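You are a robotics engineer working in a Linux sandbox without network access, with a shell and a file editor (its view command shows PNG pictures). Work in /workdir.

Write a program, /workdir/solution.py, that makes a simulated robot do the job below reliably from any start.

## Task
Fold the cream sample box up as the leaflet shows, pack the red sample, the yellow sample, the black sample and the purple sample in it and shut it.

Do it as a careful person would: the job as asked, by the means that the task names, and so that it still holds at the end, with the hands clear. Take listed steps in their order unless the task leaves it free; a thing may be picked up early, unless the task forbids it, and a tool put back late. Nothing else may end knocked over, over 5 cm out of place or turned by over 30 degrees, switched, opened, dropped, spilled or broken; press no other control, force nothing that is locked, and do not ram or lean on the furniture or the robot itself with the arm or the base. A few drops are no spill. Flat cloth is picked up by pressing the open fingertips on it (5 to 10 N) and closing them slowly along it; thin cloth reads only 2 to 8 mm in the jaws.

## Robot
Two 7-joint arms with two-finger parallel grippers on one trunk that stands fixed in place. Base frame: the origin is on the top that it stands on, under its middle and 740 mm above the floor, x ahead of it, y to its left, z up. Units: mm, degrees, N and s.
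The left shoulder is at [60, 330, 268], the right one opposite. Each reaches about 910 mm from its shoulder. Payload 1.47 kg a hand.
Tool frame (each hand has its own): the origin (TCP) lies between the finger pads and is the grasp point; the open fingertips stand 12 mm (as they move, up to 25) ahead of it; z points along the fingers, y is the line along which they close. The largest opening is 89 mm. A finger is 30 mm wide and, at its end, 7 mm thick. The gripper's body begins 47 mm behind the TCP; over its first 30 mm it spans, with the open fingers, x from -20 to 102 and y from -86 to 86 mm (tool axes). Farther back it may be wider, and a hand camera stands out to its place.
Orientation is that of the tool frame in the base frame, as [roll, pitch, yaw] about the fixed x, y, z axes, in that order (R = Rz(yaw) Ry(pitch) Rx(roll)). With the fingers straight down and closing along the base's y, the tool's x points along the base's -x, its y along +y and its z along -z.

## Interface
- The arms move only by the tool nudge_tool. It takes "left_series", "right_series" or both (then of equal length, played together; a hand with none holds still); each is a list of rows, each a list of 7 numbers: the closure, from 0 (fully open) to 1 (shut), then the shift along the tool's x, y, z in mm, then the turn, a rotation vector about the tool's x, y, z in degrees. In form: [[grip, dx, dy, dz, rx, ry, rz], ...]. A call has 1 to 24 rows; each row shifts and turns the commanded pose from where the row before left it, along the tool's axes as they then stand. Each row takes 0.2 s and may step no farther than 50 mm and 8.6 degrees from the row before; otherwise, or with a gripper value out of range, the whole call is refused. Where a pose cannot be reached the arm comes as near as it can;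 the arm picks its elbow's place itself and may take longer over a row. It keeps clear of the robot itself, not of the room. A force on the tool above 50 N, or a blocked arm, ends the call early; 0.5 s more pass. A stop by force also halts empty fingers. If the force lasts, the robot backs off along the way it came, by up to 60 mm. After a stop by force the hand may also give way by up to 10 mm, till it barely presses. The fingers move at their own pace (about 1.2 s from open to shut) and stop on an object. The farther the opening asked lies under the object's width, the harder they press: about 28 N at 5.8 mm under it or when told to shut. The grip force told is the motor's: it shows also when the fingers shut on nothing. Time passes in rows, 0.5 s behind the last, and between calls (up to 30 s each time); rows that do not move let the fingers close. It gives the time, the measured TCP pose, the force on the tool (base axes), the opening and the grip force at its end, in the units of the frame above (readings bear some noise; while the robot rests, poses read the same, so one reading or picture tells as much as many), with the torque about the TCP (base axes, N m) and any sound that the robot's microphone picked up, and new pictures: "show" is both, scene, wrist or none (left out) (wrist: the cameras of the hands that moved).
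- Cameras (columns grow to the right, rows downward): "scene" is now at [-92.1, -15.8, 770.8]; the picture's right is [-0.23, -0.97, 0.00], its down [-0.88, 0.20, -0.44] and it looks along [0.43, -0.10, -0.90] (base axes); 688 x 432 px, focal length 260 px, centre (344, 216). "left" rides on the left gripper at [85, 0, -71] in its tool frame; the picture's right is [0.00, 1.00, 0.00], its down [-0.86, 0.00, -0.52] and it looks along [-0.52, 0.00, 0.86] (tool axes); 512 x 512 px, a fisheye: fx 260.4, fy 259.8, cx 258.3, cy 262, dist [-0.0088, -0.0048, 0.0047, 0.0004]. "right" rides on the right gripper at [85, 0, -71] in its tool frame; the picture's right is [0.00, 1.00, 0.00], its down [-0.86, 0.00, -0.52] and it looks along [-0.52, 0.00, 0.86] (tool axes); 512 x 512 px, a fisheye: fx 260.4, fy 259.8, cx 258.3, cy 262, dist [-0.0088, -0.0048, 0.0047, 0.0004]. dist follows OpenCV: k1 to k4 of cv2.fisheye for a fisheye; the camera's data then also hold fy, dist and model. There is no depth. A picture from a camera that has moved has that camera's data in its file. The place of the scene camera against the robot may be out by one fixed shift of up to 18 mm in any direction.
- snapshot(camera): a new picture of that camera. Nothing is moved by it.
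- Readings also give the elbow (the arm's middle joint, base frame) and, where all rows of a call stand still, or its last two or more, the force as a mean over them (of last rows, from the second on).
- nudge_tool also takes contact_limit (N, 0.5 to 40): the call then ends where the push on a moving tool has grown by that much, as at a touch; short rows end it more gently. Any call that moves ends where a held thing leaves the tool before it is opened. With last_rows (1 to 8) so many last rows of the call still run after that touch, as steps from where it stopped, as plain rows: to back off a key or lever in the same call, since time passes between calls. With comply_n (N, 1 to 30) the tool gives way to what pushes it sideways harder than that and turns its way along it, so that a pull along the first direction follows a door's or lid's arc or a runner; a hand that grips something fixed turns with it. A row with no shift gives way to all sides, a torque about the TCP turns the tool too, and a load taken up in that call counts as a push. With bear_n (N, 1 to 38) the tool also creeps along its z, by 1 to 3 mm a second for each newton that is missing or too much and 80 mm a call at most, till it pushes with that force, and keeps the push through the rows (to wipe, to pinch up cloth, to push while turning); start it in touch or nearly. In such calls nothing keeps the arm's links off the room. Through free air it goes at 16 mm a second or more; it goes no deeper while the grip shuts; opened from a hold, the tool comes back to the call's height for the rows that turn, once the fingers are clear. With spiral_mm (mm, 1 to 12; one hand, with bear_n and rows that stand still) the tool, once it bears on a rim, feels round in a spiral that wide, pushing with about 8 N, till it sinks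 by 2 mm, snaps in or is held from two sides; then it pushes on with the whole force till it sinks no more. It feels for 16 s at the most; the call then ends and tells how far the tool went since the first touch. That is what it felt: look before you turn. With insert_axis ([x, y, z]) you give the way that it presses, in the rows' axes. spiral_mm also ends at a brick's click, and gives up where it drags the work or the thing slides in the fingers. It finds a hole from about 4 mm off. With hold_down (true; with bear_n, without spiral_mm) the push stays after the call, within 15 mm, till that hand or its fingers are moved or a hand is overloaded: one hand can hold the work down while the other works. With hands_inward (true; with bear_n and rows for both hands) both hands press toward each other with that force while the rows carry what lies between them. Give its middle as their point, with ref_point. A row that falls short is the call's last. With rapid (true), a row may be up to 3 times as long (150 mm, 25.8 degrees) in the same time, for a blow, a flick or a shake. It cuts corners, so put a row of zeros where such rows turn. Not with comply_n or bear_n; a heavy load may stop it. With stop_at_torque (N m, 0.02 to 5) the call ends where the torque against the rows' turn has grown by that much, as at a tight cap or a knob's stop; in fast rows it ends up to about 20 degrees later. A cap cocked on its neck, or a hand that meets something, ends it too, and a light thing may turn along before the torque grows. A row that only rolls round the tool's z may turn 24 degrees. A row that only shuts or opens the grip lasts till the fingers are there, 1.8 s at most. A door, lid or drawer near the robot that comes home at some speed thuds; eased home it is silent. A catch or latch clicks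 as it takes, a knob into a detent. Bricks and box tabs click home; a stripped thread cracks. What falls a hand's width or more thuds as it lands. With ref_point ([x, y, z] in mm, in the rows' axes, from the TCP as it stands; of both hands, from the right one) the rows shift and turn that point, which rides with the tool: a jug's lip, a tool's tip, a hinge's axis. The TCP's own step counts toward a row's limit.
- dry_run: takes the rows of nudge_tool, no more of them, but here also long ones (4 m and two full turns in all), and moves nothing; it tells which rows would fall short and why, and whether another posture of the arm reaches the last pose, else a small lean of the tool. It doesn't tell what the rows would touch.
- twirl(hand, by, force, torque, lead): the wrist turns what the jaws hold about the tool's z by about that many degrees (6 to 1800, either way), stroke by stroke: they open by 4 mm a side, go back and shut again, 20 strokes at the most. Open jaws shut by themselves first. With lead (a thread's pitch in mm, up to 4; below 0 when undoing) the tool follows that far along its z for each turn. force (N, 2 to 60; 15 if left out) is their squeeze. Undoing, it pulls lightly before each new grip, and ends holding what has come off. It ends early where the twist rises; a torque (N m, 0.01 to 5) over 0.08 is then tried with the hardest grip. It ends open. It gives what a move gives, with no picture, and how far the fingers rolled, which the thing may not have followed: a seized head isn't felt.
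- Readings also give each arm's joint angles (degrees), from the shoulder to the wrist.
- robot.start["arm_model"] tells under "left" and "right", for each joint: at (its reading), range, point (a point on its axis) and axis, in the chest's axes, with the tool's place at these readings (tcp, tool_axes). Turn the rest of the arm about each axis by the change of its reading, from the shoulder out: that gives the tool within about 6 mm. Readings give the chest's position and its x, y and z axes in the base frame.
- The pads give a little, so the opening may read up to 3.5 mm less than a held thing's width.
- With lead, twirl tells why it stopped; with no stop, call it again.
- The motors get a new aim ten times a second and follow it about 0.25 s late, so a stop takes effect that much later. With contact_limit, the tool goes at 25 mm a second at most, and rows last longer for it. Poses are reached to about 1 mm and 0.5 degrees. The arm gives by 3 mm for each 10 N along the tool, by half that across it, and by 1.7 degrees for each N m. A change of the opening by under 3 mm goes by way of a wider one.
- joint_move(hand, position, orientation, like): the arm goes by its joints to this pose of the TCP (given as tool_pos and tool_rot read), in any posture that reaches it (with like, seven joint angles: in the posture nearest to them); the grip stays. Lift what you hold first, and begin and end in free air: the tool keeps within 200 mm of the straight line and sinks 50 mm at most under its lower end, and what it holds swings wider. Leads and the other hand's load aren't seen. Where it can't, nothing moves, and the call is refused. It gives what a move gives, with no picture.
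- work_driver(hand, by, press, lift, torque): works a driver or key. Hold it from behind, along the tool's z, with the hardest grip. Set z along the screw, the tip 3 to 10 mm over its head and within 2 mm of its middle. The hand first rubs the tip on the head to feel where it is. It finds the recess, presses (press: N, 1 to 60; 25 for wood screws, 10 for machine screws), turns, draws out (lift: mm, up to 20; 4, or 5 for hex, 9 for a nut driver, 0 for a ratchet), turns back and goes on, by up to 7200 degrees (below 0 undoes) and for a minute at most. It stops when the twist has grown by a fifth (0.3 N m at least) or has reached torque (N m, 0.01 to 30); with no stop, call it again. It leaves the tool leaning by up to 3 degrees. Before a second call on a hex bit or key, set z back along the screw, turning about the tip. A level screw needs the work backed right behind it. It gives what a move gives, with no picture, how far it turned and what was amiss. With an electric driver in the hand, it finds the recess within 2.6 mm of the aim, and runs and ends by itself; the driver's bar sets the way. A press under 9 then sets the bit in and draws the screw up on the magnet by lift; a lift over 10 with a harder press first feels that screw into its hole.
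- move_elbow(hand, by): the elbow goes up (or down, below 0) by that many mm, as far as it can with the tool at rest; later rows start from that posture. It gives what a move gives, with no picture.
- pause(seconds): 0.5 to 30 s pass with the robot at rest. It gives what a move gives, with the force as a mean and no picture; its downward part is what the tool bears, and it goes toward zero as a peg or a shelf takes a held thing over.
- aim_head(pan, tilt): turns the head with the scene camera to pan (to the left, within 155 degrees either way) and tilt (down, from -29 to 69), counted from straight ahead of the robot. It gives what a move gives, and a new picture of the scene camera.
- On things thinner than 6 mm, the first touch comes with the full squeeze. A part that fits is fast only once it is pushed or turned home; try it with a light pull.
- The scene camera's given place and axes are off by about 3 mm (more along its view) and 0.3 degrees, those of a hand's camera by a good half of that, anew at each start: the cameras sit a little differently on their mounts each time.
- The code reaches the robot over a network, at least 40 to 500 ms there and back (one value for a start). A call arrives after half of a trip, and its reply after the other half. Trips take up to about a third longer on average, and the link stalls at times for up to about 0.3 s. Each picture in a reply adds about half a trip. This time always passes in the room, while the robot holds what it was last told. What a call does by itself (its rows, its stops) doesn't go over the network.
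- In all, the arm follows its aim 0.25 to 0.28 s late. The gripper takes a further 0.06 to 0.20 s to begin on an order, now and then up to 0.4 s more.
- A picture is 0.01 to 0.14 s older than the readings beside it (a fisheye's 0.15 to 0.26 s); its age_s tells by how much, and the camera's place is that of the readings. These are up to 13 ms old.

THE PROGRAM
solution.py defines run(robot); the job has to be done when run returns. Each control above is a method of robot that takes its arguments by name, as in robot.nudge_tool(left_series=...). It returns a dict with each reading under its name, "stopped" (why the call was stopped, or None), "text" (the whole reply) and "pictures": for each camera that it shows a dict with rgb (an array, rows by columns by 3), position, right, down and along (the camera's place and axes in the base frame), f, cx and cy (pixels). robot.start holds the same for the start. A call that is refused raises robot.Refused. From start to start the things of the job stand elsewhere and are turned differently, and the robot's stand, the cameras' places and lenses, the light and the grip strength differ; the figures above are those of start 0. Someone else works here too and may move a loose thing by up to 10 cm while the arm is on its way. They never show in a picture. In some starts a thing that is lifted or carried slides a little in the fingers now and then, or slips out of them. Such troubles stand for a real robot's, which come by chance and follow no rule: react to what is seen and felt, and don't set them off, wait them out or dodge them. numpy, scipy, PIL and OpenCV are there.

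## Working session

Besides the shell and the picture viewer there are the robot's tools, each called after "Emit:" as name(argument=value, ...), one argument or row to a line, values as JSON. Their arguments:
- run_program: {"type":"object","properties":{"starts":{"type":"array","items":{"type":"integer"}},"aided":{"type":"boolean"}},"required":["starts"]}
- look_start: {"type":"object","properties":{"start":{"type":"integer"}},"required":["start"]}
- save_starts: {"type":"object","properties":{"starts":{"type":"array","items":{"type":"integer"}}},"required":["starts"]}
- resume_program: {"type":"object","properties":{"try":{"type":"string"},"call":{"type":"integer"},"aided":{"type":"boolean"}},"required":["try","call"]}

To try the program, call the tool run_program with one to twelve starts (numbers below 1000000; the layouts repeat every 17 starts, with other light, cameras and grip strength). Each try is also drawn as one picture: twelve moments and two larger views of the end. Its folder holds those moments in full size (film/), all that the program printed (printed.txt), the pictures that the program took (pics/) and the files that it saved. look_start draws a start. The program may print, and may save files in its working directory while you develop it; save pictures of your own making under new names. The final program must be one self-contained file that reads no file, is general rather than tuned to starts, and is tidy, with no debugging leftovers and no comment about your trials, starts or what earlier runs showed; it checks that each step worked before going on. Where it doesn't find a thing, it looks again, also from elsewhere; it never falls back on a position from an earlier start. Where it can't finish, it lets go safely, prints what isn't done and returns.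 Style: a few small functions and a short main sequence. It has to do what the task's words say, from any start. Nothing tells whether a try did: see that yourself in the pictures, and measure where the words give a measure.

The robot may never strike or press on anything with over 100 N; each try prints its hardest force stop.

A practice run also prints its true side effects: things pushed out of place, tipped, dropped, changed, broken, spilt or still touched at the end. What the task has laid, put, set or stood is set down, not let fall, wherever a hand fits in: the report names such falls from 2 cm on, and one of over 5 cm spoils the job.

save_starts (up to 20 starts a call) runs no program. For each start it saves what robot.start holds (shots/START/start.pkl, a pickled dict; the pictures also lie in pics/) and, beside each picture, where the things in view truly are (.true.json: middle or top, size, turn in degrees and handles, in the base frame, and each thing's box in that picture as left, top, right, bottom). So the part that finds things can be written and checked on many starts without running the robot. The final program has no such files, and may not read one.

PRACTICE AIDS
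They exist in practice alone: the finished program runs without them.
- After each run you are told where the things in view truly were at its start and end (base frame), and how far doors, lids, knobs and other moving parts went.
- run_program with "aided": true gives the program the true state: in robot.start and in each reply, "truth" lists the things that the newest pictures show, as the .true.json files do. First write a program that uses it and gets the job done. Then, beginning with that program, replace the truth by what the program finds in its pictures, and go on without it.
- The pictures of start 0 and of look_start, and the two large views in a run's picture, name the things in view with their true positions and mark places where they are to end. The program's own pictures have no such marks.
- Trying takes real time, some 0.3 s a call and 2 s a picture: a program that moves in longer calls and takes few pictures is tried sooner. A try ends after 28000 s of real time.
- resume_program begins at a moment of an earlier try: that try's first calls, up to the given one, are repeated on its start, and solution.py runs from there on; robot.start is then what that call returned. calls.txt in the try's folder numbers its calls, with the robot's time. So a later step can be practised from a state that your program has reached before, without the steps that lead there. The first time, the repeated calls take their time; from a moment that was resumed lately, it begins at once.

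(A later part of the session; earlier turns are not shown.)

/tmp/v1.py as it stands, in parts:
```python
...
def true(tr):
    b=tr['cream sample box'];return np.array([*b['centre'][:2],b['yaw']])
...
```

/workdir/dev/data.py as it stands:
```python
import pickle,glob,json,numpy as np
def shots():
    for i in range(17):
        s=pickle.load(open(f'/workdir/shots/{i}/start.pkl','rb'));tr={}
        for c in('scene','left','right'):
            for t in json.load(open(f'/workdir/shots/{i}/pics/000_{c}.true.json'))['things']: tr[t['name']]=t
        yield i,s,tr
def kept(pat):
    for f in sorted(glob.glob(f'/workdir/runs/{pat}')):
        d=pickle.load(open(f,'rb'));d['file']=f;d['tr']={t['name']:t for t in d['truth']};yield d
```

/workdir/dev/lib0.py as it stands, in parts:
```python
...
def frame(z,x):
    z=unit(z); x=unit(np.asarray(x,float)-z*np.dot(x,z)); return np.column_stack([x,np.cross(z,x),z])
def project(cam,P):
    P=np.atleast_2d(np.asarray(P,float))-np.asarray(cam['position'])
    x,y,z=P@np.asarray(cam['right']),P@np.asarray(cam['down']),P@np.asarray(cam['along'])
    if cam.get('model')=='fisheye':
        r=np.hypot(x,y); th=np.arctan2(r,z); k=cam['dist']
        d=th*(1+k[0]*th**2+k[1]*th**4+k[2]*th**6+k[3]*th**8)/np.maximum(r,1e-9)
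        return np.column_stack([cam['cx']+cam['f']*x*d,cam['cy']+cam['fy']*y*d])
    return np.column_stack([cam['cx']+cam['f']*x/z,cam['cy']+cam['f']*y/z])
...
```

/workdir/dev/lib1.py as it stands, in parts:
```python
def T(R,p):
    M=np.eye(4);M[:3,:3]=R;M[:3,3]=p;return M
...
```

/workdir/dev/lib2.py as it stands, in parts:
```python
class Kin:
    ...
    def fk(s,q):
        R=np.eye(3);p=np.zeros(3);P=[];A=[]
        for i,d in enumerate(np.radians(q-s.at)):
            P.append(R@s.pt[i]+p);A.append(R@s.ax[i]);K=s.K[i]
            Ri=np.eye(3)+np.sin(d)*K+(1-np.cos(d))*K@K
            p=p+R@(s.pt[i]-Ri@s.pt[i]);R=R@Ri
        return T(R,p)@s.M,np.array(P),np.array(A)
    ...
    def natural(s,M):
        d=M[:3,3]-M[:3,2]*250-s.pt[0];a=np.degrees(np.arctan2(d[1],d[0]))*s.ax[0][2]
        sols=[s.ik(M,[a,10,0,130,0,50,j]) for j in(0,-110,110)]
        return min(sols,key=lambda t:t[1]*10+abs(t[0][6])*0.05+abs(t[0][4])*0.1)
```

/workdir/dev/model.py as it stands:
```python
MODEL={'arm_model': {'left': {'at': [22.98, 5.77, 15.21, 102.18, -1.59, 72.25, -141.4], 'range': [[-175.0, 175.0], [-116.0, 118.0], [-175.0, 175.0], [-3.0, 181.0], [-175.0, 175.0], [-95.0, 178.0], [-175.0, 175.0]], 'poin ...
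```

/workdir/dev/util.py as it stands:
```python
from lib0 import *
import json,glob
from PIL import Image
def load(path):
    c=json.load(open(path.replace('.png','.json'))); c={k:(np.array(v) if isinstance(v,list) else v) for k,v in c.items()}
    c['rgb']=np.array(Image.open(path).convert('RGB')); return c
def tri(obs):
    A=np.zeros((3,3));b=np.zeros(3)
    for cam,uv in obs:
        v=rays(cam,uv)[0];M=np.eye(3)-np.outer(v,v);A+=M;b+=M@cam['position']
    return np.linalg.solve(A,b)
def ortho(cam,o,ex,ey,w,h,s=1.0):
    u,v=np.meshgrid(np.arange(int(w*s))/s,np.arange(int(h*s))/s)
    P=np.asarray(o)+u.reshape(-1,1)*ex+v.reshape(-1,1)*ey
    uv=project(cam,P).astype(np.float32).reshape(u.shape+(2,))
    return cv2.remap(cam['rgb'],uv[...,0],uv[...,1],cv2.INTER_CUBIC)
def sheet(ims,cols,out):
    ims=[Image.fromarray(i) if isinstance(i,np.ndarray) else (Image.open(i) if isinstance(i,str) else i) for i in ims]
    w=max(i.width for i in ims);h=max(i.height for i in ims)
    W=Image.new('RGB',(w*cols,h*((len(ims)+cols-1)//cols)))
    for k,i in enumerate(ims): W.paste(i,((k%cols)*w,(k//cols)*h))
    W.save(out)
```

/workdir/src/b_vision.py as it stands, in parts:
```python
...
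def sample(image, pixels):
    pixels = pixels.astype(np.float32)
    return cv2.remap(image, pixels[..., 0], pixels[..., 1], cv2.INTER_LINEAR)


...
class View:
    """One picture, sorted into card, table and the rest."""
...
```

View /tmp/all.png

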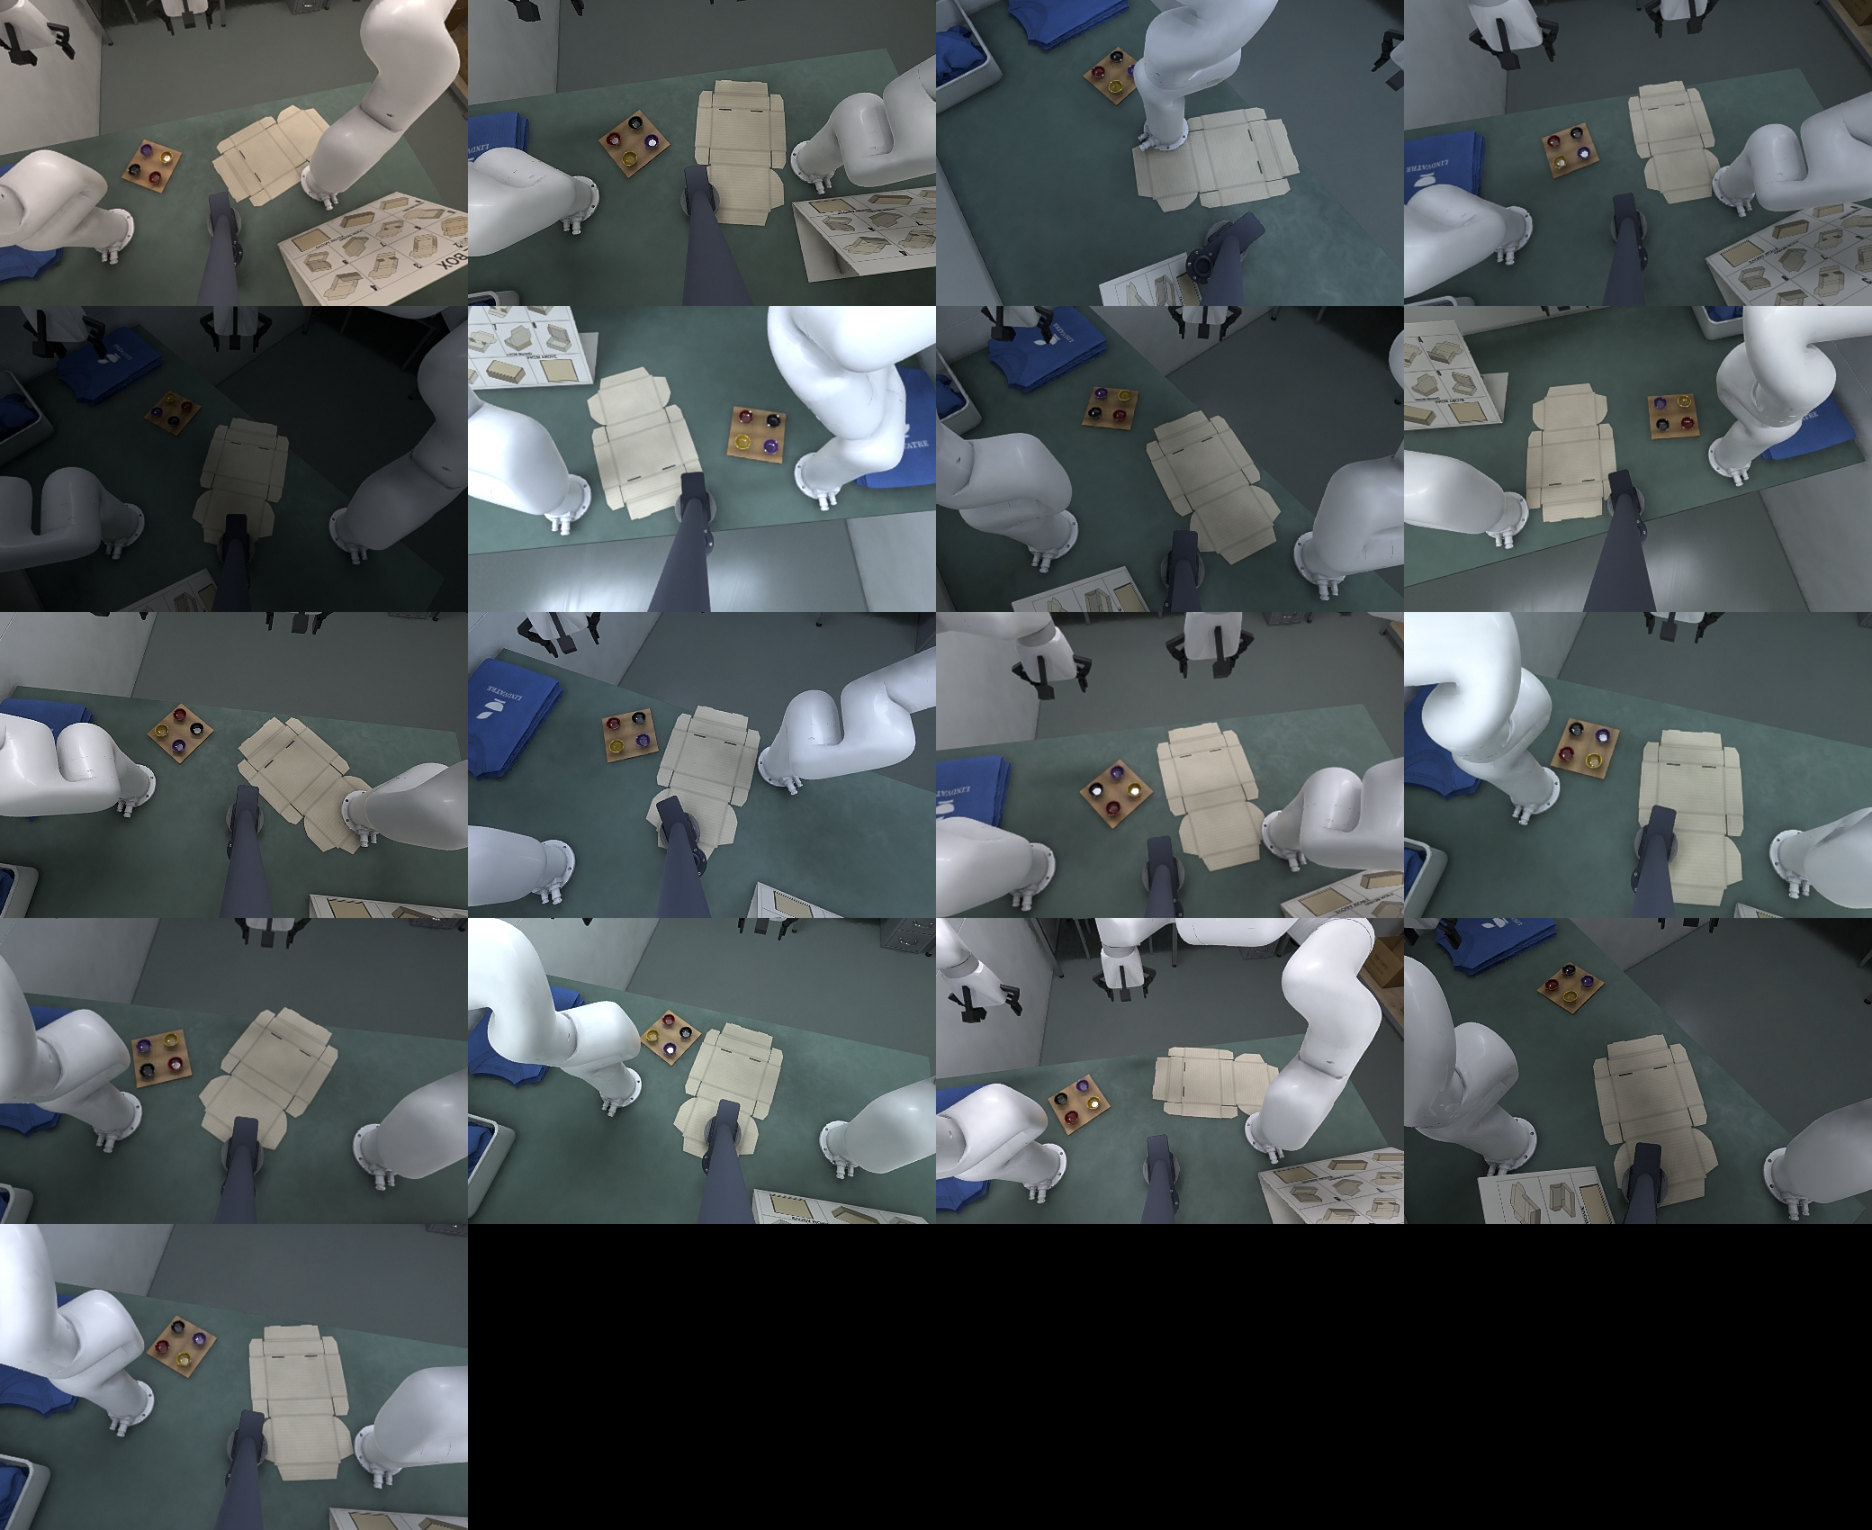

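```bash
cd /workdir; for r in 048 049; do echo == $r; awk '/^def run/{f=1} f' runs/${r}_start7/solution.py; cat runs/${r}_start7/printed.txt | cut -c1-220; done; echo; awk '/^def run/{f=1} f' runs/071_start2/solution.py; cat runs/072_start13/printed.txt | cut -c1-200 | head -30
```

```text
== 048
def run(robot):
    g=Exp(robot);g.snap('right');g.find(g.truth);P=g.P;h='right';xdir=(-1,0,0)
    g.grip['right']=grip_for(12);g.grip['left']=1
    def S(t,cam=None,h='right'): g.st(h,t,['front wall','wall top','inner','side'],cam=cam);print('   gap',g.r['right_finger_gap'],g.r['right_finger_force'],g.force('right'))
    g.go(right=[(P((58,-63,20),(0,0,-1),xdir),grip_for(15)),P((58,-63,9),(0,0,-1),xdir)],step=4);S('deep')
    g.go(right=[(None,grip_for(11))]);S('light')
    L=lambda x,y,z:g.P((x,y,z),(0.3,0,-1),(0,1,0))
    g.cmd['left']=g.pose('left')
    g.go(left=[L(-10,42,65),L(-70,-58,65)],step=30)
    g.go(left=[L(-70,-58,48)],step=5);S('press',h='left')
    for k in range(8):
        f=g.force('left')[2]
        if f>43 or 'click' in g.r['text']:break
        g.r=g.robot.nudge_tool(left_series=[[1,0,0,min(1.2,(46-f)/8),0,0,0]]*2);S('press',h='left')
    g.r=g.robot.pause(seconds=4);S('wait',h='left')
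    g.cmd['left']=g.pose('left')
    g.go(left=[L(-70,-58,70),L(-150,-30,120)]);S('up',h='left')
    g.go(right=[(None,0.6)]);S('open',cam='right')
deep r [ 60.2 -60.9   4.5] e [ 2.1  2.1 -4.5] F [0.9 2.4 4.3] fw=90.5 iw=121.9 ls=87.7 rs=87.7 wt=50.7 
   gap 14.0 2.2 [ 2.3 -1.1  4.3]
light r [ 60.4 -61.5   4.2] e [ 2.4  1.4 -4.8] F [1.  3.  4.2] fw=90.6 iw=122.1 ls=87.7 rs=87.7 wt=52.4 
   gap 12.9 8.7 [ 2.9 -1.3  4.2]
press l [-71.2 -58.3  52. ] e [-1.1 -0.3  4. ] F [-4.8 -4.  13.3] fw=90.5 iw=119.3 ls=87.8 rs=87.8 wt=57.5 
   gap 11.2 6.0 [-0.4  0.7  4.3]
press l [-70.8 -57.6  50.9] e [-0.8  0.5  2.9] F [-5.8 -3.1 15.1] fw=90.5 iw=109.7 ls=88.2 rs=88.2 wt=68.5 
   gap 10.9 5.3 [ 0.  -0.1  5.4]
press l [-69.9 -56.9  50.8] e [0.2 1.1 2.8] F [-8.2 -4.1 21.6] fw=90.5 iw=109.6 ls=88.3 rs=88.3 wt=68.6 
   gap 10.9 5.2 [-0.3 -0.4  5.7]
press l [-69.5 -56.7  50.7] e [0.5 1.4 2.7] F [-12.2  -5.3  28.5] fw=90.5 iw=109.6 ls=88.3 rs=88.3 wt=68.6 
   gap 10.9 5.2 [-0.3 -2.3  5.3]
press l [-69.  -56.9  50.5] e [1.  1.2 2.5] F [-13.6  -6.7  36.7] fw=90.6 iw=109.5 ls=88.3 rs=88.3 wt=68.7 
   gap 10.9 5.4 [ 0.4 -1.3  5.8]
press l [-68.8 -56.7  50.4] e [1.1 1.4 2.4] F [-16.2  -8.8  43.6] fw=90.6 iw=109.5 ls=88.3 rs=88.3 wt=68.7 
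   gap 10.9 4.9 [ 0.2 -2.4  5.9]
wait l [-68.1 -55.6  50.6] e [1.8 2.5 2.6] F [-14.1  -8.3  42.1] fw=90.6 iw=109.5 ls=88.3 rs=88.3 wt=68.7 
   gap 10.9 4.6 [ 0.3 -3.4  6.7]
up l [-148.5  -35.1  105.8] e [0. 0. 0.] F [ 0.4  0.1 -0.3] fw=89.9 iw=110.3 ls=88.3 rs=88.3 wt=68.3 
   gap 10.4 4.4 [-0.5 -2.2  6.2]
open r [ 61.2 -62.8   4.7] e [0. 0. 0.] F [ 0.6 -0.   1.7] fw=86.0 iw=93.4 ls=88.1 rs=88.2 wt=50.2 
   gap 36.6 0.3 [-0.1 -0.6  1.7]
== 049
def run(robot):
    g=Exp(robot);g.snap('right');g.find(g.truth);P=g.P;h='right';xdir=(-1,0,0)
    g.grip['right']=grip_for(11);g.grip['left']=1
    def S(t,cam=None,h='right'): g.st(h,t,['front wall','wall top','inner','side'],cam=cam);print('   gap',g.r['right_finger_gap'],g.r['right_finger_force'],g.force('right'))
    L=lambda x,y,z:g.P((x,y,z),(0.3,0,-1),(0,1,0))
    g.go(right=[(None,grip_for(7.5))]);S('firm',h='left')
    for k in range(8):
        f=g.force('left')[2]
        if f>41 or 'click' in g.r['text']:break
        g.r=g.robot.nudge_tool(left_series=[[1,0,0,min(1.2,(46-f)/8),0,0,0]]*2);S('press',h='left')
    g.r=g.robot.pause(seconds=3);S('wait',h='left')
    g.cmd['left']=g.pose('left')
    g.go(left=[L(-70,-58,70),L(-150,-30,120)]);S('up',h='left')
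    g.go(right=[(None,0.6)]);S('open',cam='right')
firm l [-70.1 -55.9  50.8] e [0.3 0.1 0. ] F [-12.1  -4.5  28.1] fw=90.5 iw=109.6 ls=88.3 rs=88.3 wt=68.6 
   gap 10.7 10.3 [-0.1 -1.1  5.8]
press l [-69.9 -55.8  50.7] e [ 0.4  0.2 -0.1] F [-11.2  -6.4  33.2] fw=90.5 iw=109.6 ls=88.3 rs=88.3 wt=68.7 
   gap 10.7 9.8 [ 1.2 -1.5  5. ]
press l [-69.7 -55.6  50.5] e [ 0.7  0.6 -0.3] F [-16.8  -9.1  44. ] fw=90.6 iw=109.6 ls=88.3 rs=88.3 wt=68.7 
   gap 10.7 10.4 [ 0.1 -2.1  5.7]
wait l [-69.1 -55.1  50.5] e [ 1.2  1.  -0.3] F [-14.3  -8.   42.6] fw=90.6 iw=109.8 ls=88.3 rs=88.3 wt=68.7 
   gap 10.5 9.9 [ 1.1 -3.3  6.4]
up l [-148.6  -34.1  106. ] e [0. 0. 0.] F [-0.   0.2  0.5] fw=89.6 iw=92.4 ls=89.1 rs=89.2 wt=88.2  heard: click, click
   gap 9.4 7.6 [-1.1 -3.2  7.2]
open r [ 60.5 -63.2   4.4] e [0. 0. 0.] F [0.1 0.2 0.6] fw=89.3 iw=92.7 ls=89.1 rs=89.1 wt=86.4 
   gap 36.2 0.1 [ 0.2 -0.1  0.6]

def run(robot):
    t0=time.time()
    g=Exp(robot);g.snap('scene');g.find(g.truth);c=g.B[:3,3].copy()
    W=lambda p,x,z=(0,0,-1):T(frame(z,x),np.array(p,float))
    g.nat('left',W((330,170,230),(0.3,1,0)));g.nat('right',W((330,-170,230),(0.3,-1,0)))
    for k in('scene','left','right'):g.keep(k,'park')
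    h='left' if c[1]<0 else 'right';o='right' if h=='left' else 'left';sg=1 if h=='left' else -1
    g.nat(o,W((380,-sg*330,260),(1,0,0)))
    g.nat(h,W((c[0],c[1],200),(1,0,0)));g.keep(h,'above')
    g.go(**{h:[(W((c[0],c[1],90),(1,0,0)),1)]});g.keep(h,'low')
    g.go(**{h:[W((c[0],c[1],31),(1,0,0))]});g.go(**{h:[W((c[0],c[1],24),(1,0,0))]},step=2);g.st(h,'press',['box'])
    for d in([(90,0),(0,40),(0,-80),(-60,40)] if c[1]<100 else [(30,-160),(0,-50),(-20,0)]):
        c[:2]+=d;g.go(**{h:[W((c[0],c[1],24),(1,0,0))]},step=15);g.st(h,f'drag {c[:2].round()}',['box'])
    g.go(**{h:[W((c[0],c[1],150),(1,0,0))]});g.keep(h,'after');g.keep('scene','after')
    print('sim',g.r['time'],'real',time.time()-t0)
4 10 (80, 0) [63.2  5.   0. ] [-2.9 -2.8 10. ] [-4.4 -2.  11.2] 6.8
4 10 (0, -70) [  4.2 -53.2  -1.8] [-1.1 -3.4  8.9] [-0.4  2.9  8.6] 6.6
4 10 (-80, 0) [-64.4   4.   -1.6] [-1.8 -1.7 10.1] [4.  0.4 7.9] 6.9
4 10 (0, 70) [ 2.  56.4  2.1] [ 0.  -1.   7.1] [ 0.6 -4.1  9.5] 6.6
7 12 (80, 0) [64.4  1.8 -0.3] [-3.3 -3.7 12.7] [-3.2 -0.5 10.8] 5.5
7 12 (0, -70) [  3.  -54.6  -2.8] [-1.7 -2.4 11.3] [-1.5  4.8 12.2] 4.8
7 12 (-80, 0) [-64.8   4.6  -1.3] [-3.5 -3.9 12.8] [ 4.6  0.1 11.2] 5.2
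7 12 (0, 70) [ 3.  56.6  2.8] [-4.1 -2.4 11.8] [ 0.6 -4.1 12.1] 5.0
stopped in row 10 (right hand): the force on the tool passed its limit at 50 N (the readings are from after the stop); the commanded pose is now the measured one
7 20 (80, 0) [44.4  3.8 -0.9] [-2.5 -5.4 19.1] [ 0.7 -1.3  0.2] 4.7
stopped in row 7 (right hand): the force on the tool passed its limit at 50 N (the readings are from after the stop); the commanded pose is now the measured one
7 20 (0, -70) [  3.  -24.   -0.7] [-4.  -6.  20.7] [-0.5 -0.4  1. ] 4.2
7 20 (-80, 0) [-67.   5.  -2.] [-5.4 -6.9 21. ] [ 7.4 -1.1 18.6] 5.3
stopped in row 3 (right hand): the force on the tool passed its limit at 50 N (the readings are from after the stop); the commanded pose is now the measured one
7 20 (0, 70) [1. 5. 0.] [-3.9 -5.7 18.8] [-0.1  0.   0.8] 3.3
stopped in row 7 (right hand): the force on the tool passed its limit at 50 N (the readings are from after the stop); the commanded pose is now the measured one
12 15 (80, 0) [48.   4.2  0. ] [-0.4 -3.4 13.8] [0.  0.1 1.5] 4.2
12 15 (0, -70) [  4.  -55.2  -2.2] [-3.1 -2.8 15.1] [-0.8  5.8 14.6] 4.1
12 15 (-80, 0) [-65.    4.6  -2.1] [-2.1 -3.  13.2] [ 4.5  0.3 11.6] 4.4
stopped in row 2 (right hand): the force on the tool passed its limit at 50 N (the readings are from after the stop); the commanded pose is now the measured one
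12 15 (0, 70) [2.  5.6 0.2] [-0.5 -4.  13.9] [ 0.  -0.1  1.2] 3.3
```

```bash
cd /workdir; cat > /tmp/v2.py <<'E'
import sys,time;sys.path.insert(0,'/workdir/dev')
from data import *
from util import sheet
exec(open('/workdir/src/a_geometry.py').read()+open('/workdir/src/b_vision.py').read())
ims=[]
for st in (2,4,5,8,11,13):
    row=[]
    for d in kept(f'071_start{st}/k0[123]*'):
        v=View(d['pic']);
        rgb=sample(d['pic']['rgb'],v.map_pixels)
        t=sample(v.tint,v.map_pixels)
        g=np.clip(128+600*(-t[...,0]),0,255).astype(np.uint8)
        m=np.dstack([sample(v.card,v.map_pixels)*255,sample(v.table,v.map_pixels)*255,g*0]).astype(np.uint8)
        f=lambda a:cv2.resize(np.ascontiguousarray(a.transpose(1,0,2)[::-1,::-1]),None,fx=0.62,fy=0.62,interpolation=cv2.INTER_AREA)
        row+=[f(np.clip(rgb*(110/np.median(rgb[rgb>0])),0,255).astype(np.uint8)),f(m)]
    ims+=row
sheet(ims,6,'/tmp/m.png')
E
python3 /tmp/v2.py
```

```text
(no output)
```

View /tmp/m.png

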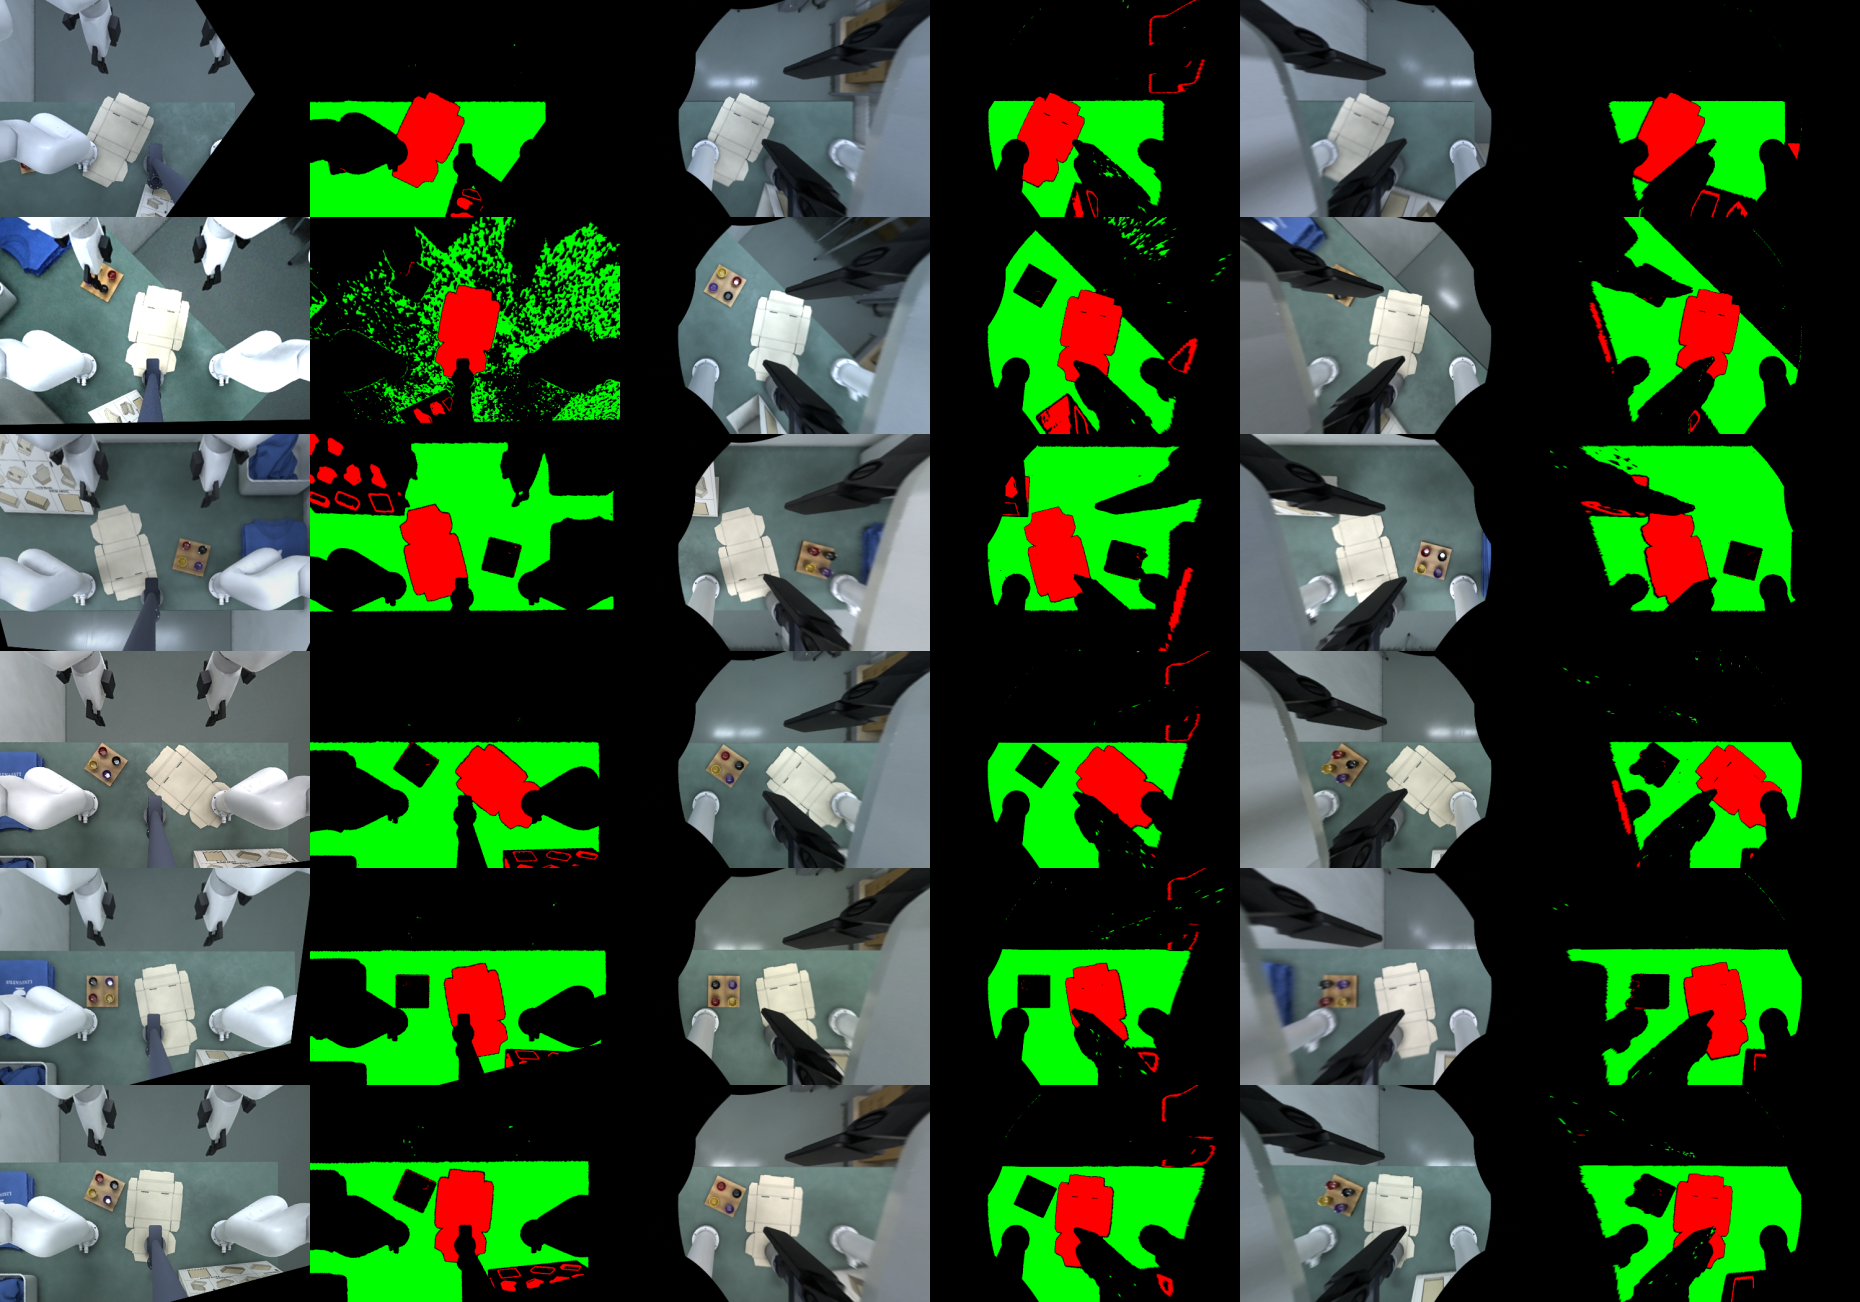

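```bash
cd /workdir; cat > /tmp/v3.py <<'E'
import sys,time;sys.path.insert(0,'/workdir/dev')
from data import *
from util import *
D=list(kept('071_start2/k0[123]*'))
ims=[]
for d in D:
    im=np.clip(d['pic']['rgb']*1.8,0,255).astype(np.uint8).copy()
    for z in range(0,301,50):
        for x in (0,50,100):
            u=project(d['pic'],[x,0,z])[0].round().astype(int);cv2.circle(im,tuple(map(int,u)),2,(255,0,0) if z else (0,255,0),-1)
    ims.append(im)
sheet(ims,3,'/tmp/m.png')
E
python3 /tmp/v3.py; cat > /tmp/k.py <<'E'
import sys;sys.path.insert(0,'/workdir/dev')
from lib0 import *
exec(open('/workdir/dev/lib1.py').read());exec(open('/workdir/dev/lib2.py').read());exec(open('/workdir/dev/model.py').read())
K=Kin(MODEL,'left');np.set_printoptions(suppress=True)
for z in (24,120,230):
  for d in (180,200,220,240,260,300,600,660,700,730):
    q,e=K.natural(T(frame((0,0,-1),(1,0,0)),np.array([60+d,330,z])));print(z,d,q.round(),round(e,1),K.fk(q)[1][3].round())
E
python3 /tmp/k.py; grep -A3 -E "^(deep|press|wait|hard)" runs/047_start7/printed.txt | cut -c1-170 | head -30
```

```text
24 180 [ -0. -41.   0. 178.   0.  33.  -0.] 117.7 [-93. 330. 524.]
24 200 [ -0. -28.  -0. 178.   0.  25.  -0.] 60.9 [-31. 330. 552.]
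24 220 [ -0. -21.  -0. 178.   0.  22.  -0.] 12.1 [  6. 330. 561.]
24 240 [ -0. -16.   0. 175.   0.  20.  -0.] 0.0 [ 32. 330. 565.]
24 260 [ -0. -11.   0. 171.  -0.  20.  -0.] 0.0 [ 54. 330. 566.]
24 300 [ -0.  -4.   0. 164.  -0.  21.  -0.] 0.0 [ 91. 330. 564.]
24 600 [-0. 40.  0. 95. -0. 45. -0.] 0.0 [288. 330. 460.]
24 660 [-0. 51.  0. 75. -0. 54. -0.] 0.0 [322. 330. 410.]
24 700 [-0. 62.  0. 55. -0. 63. -0.] 0.0 [344. 330. 358.]
24 730 [ 0. 77. -0. 29. -0. 75. -0.] 4.9 [357. 330. 285.]
120 180 [ -0. -63.   0. 178.   0.  64.  -0.] 12.2 [-178.  330.  447.]
120 200 [ -0. -54.   0. 176.   0.  58.  -0.] 0.0 [-148.  330.  481.]
120 220 [ -0. -47.   0. 173.   0.  54.  -0.] 0.0 [-118.  330.  507.]
120 240 [ -0. -40.   0. 170.   0.  50.  -0.] 0.0 [-89. 330. 526.]
120 260 [ -0. -34.   0. 167.   0.  48.  -0.] 0.0 [-61. 330. 540.]
120 300 [  0. -24.  -0. 160.  -0.  44.  -0.] 0.0 [-11. 330. 557.]
120 600 [-0. 31.  0. 93. -0. 56. -0.] 0.0 [256. 330. 492.]
120 660 [-0. 44.  0. 71. -0. 65. -0.] 0.0 [301. 330. 443.]
120 700 [ 0. 57.  0. 49. -0. 74. -0.] 0.0 [333. 330. 386.]
120 730 [-0. 62.  0. 40. -0. 77. -0.] 12.6 [344. 330. 359.]
230 180 [ -0. -65.   0. 162.   0.  84.  -0.] 0.0 [-185.  330.  437.]
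230 200 [ -0. -60.   0. 160.   0.  80.  -0.] 0.0 [-167.  330.  461.]
230 220 [ -0. -54.   0. 158.   0.  76.  -0.] 0.0 [-147.  330.  482.]
230 240 [ -0. -49.   0. 155.   0.  73.  -0.] 0.0 [-126.  330.  500.]
230 260 [ -0. -44.   0. 153.   0.  71.  -0.] 0.0 [-105.  330.  516.]
230 300 [ -0. -34.   0. 147.   0.  67.  -0.] 0.0 [-61. 330. 540.]
230 600 [-0. 26.  0. 82. -0. 72. -0.] 0.0 [234. 330. 509.]
230 660 [-0. 42.  0. 57.  0. 81. -0.] 0.0 [294. 330. 453.]
230 700 [ 0. 54.  0. 36. -0. 89. -0.] 8.8 [329. 330. 397.]
230 730 [-0. 54.  0. 38. -0. 87. -0.] 36.0 [328. 330. 399.]
hard l [-71.8 -57.9  50.8] e [ 0.3  0.1 -0.2] F [-5.5 -3.9 27.8] fw=90.0 iw=111.1 wt=69.0 
   gap 9.1 20.1
more l [-71.7 -57.8  50.7] e [ 0.4  0.2 -0.3] F [-8.9 -6.2 35.7] fw=90.0 iw=110.8 wt=69.2 
   gap 9.1 19.9
```

View /tmp/m.png

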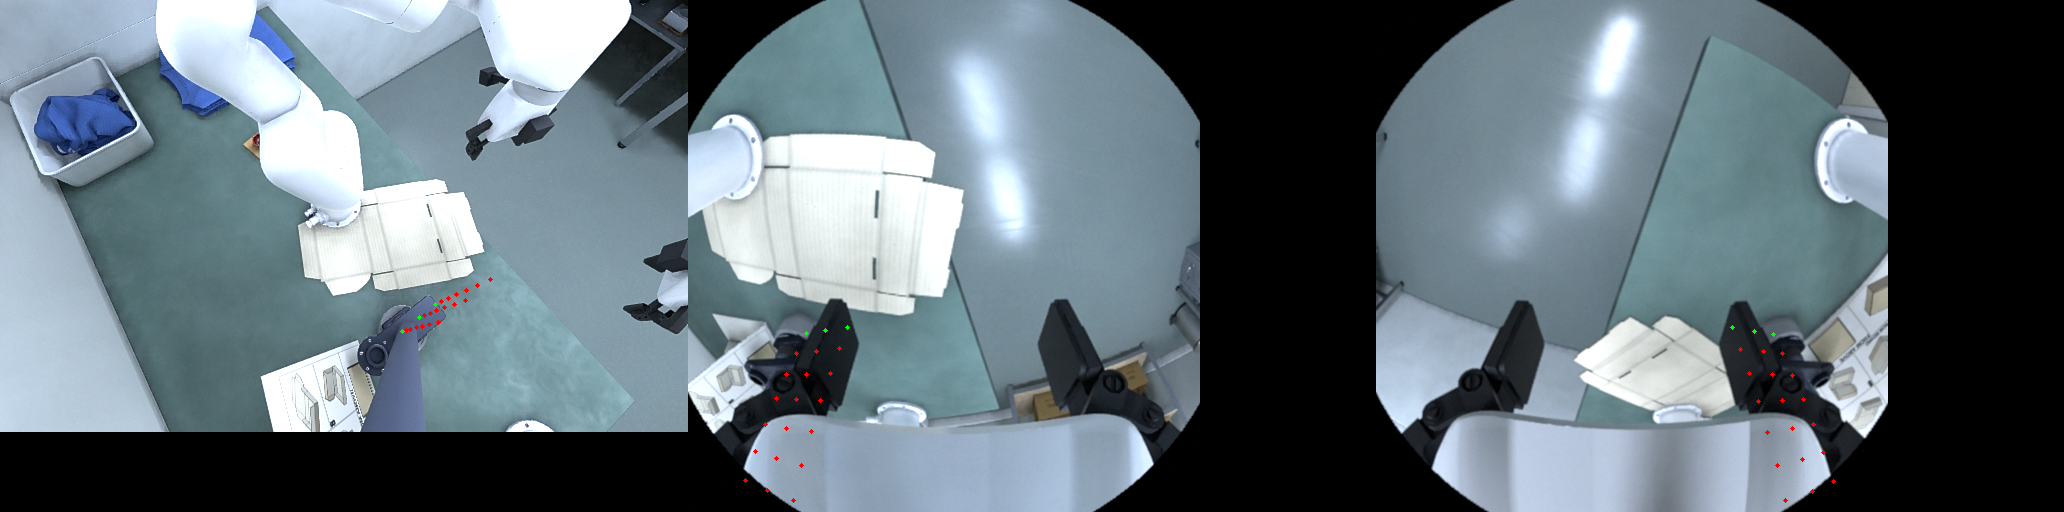

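```bash
cd /workdir; cat runs/*/log.txt | grep -o "STOP=.*" | grep -v None | sed 's/[0-9.]\+/N/g' | sort | uniq -c; cat runs/*/log.txt | grep -E "^    \|" | sed 's/[0-9.-]\+/N/g' | cut -c1-200| sort | uniq -c | sort -rn | head -30; grep -h REFUSED runs/*/log.txt | cut -c1-400 | head; cat dev/mk; python3 - <<'E'
import json
print(json.dumps(json.load(open('/workdir/shots/7/pics/000_scene.true.json'))['things'])[:2500])
E
```

```text
      4 STOP=stopped in row N (left hand): the arm was blocked (forearm on something outside); the commanded pose is now the measured one
      1 STOP=stopped in row N (left hand): the arm was blocked; the commanded pose is now the measured one
      5 STOP=stopped in row N (left hand): the force on the tool passed its limit at N N (the readings are from after the stop); the commanded pose is now the measured one
      1 STOP=stopped in row N (right hand): the arm was blocked (forearm on something outside); the commanded pose is now the measured one
      7 STOP=stopped in row N (right hand): the force on the tool passed its limit at N N (the readings are from after the stop); the commanded pose is now the measured one
      6 STOP=stopped in row N (right hand): the held thing left the tool; the commanded pose is now the measured one
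    744     | right joints allow a turn about the tool's z of: [N, N]
    502     | stops so far: N
    501     | hardest press of base, trunk or arm so far: N N
    280     | left joints allow a turn about the tool's z of: [N, N]
     50     | stops so far: N, the hardest at N N
      8     | the left forearm leant on something, up to N N
      7     | stopped in row N (right hand): the force on the tool passed its limit at N N (the readings are from after the stop); the commanded pose is now the measured one
      6     | stopped in row N (right hand): the held thing left the tool; the commanded pose is now the measured one
      5     | stopped in row N (left hand): the force on the tool passed its limit at N N (the readings are from after the stop); the commanded pose is now the measured one
      4     | stopped in row N (left hand): the arm was blocked (forearm on something outside); the commanded pose is now the measured one
      3     | left hand out of reach, approached as far as the arm can: row N (row N: the arm would meet the robot's body; short by N mm and N degrees)
      2     | right hand out of reach, approached as far as the arm can: row N (row N: the arm is stretched; short by N mm and N degrees)
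      1     | the right forearm leant on something, up to N N
      1     | stopped in row N (right hand): the arm was blocked (forearm on something outside); the commanded pose is now the measured one
      1     | stopped in row N (left hand): the arm was blocked; the commanded pose is now the measured one
      1     | left hand out of reach, approached as far as the arm can: row N (row N: joint N, N at its end (N is at the shoulder); short by N mm and N degrees)
      1     | left hand out of reach, approached as far as the arm can: row N
      1     | heard: click, click
#!/bin/sh
cd /workdir/dev; cat lib0.py lib1.py lib2.py model.py exp.py ops.py t1.py > ../solution.py; date
[{"name": "cream sample box", "centre": [163.0, 130.0, 2.0], "size": [173.0, 133.0, 3.0], "yaw": -98.0, "tilt": 0, "foot_top_z": [0.0, 3.0], "box": [233, 208, 300, 262]}, {"name": "red sample", "centre": [189.0, -238.0, 18.0], "size": [42.0, 42.0, 20.0], "yaw": -11.0, "tilt": 0, "foot_top_z": [8.0, 28.0], "box": [387, 183, 403, 198]}, {"name": "cream sample box inside", "top": [165.0, 130.0, 3.0], "size": [146.0, 96.0], "yaw": -98.0}, {"name": "yellow sample", "centre": [264.0, -252.0, 18.0], "size": [42.0, 42.0, 20.0], "yaw": -11.0, "tilt": 0, "foot_top_z": [8.0, 28.0], "box": [384, 159, 399, 173]}, {"name": "black sample", "centre": [203.0, -163.0, 18.0], "size": [42.0, 42.0, 20.0], "yaw": -11.0, "tilt": 0, "foot_top_z": [8.0, 28.0], "box": [360, 185, 375, 199]}, {"name": "purple sample", "centre": [278.0, -177.0, 18.0], "size": [42.0, 42.0, 20.0], "yaw": -11.0, "tilt": 0, "foot_top_z": [8.0, 28.0], "box": [357, 161, 372, 175]}, {"name": "blue work t-shirt", "centre": [592.0, -533.0, 48.0], "corners": [[501.0, -461.0, 7.0], [528.0, -680.0, 11.0], [676.0, -634.0, 6.0], [655.0, -457.0, 65.0]],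 "top_z": 148.0, "own_corners": [[498.0, -541.0, 8.0], [602.0, -513.0, 6.0], [512.0, -662.0, 16.0], [523.0, -473.0, 5.0]], "lies_open": 0.12, "neck": [703.0, -565.0, 8.0], "box": [413, 15, 465, 78]}, {"name": "cream sample box lid flap", "centre": [413.0, 94.0, 2.0], "handles": [[424.0, 93.0, 2.0]], "moves": "turns", "axis": [-0.14, -0.99, 0.0], "pivot": [395.0, 97.0, 2.0], "now": 0.0, "shut_open": [90.0, 0.0], "box": [238, 146, 290, 161]}, {"name": "cream sample box right lid wing", "centre": [324.0, 8.0, 2.0], "handles": [[332.0, -6.0, 2.0]], "moves": "turns", "axis": [-0.99, 0.14, 0.0], "pivot": [323.0, 24.0, 2.0], "now": 0.0, "shut_open": [90.0, 0.0], "box": [292, 158, 306, 191]}, {"name": "cream sample box lid", "centre": [335.0, 106.0, 2.0], "moves": "turns", "axis": [-0.14, -0.99, 0.0], "pivot": [274.0, 114.0, 2.0], "now": -0.0, "shut_open": [90.0, 0.0], "box": [236, 156, 295, 199]}, {"name": "white laundry tub", "centre": [600.0, -555.0, 45.0], "size": [300.0, 240.0, 90.0], "yaw": -90.0, "tilt": 0, "foot_top_z": [0.0, 90.0], "box": [396, 8, 487, 98]}, {"name": "cream sample box left lid wing", "centre": [351.0, 203.0, 2.0], "handles": [[363.0, 214.0, 2.0]], "moves": "turns", "axis": [0.99, -0.14, 0.0], "pivot": [346.0, 187.0, 2.0], "now": 0.0, "shut_open": [90.0, 0.0], "box": [223, 164, 236, 198]}, {"name": "cream sample box right back ear", "centre": [236.0, 
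```

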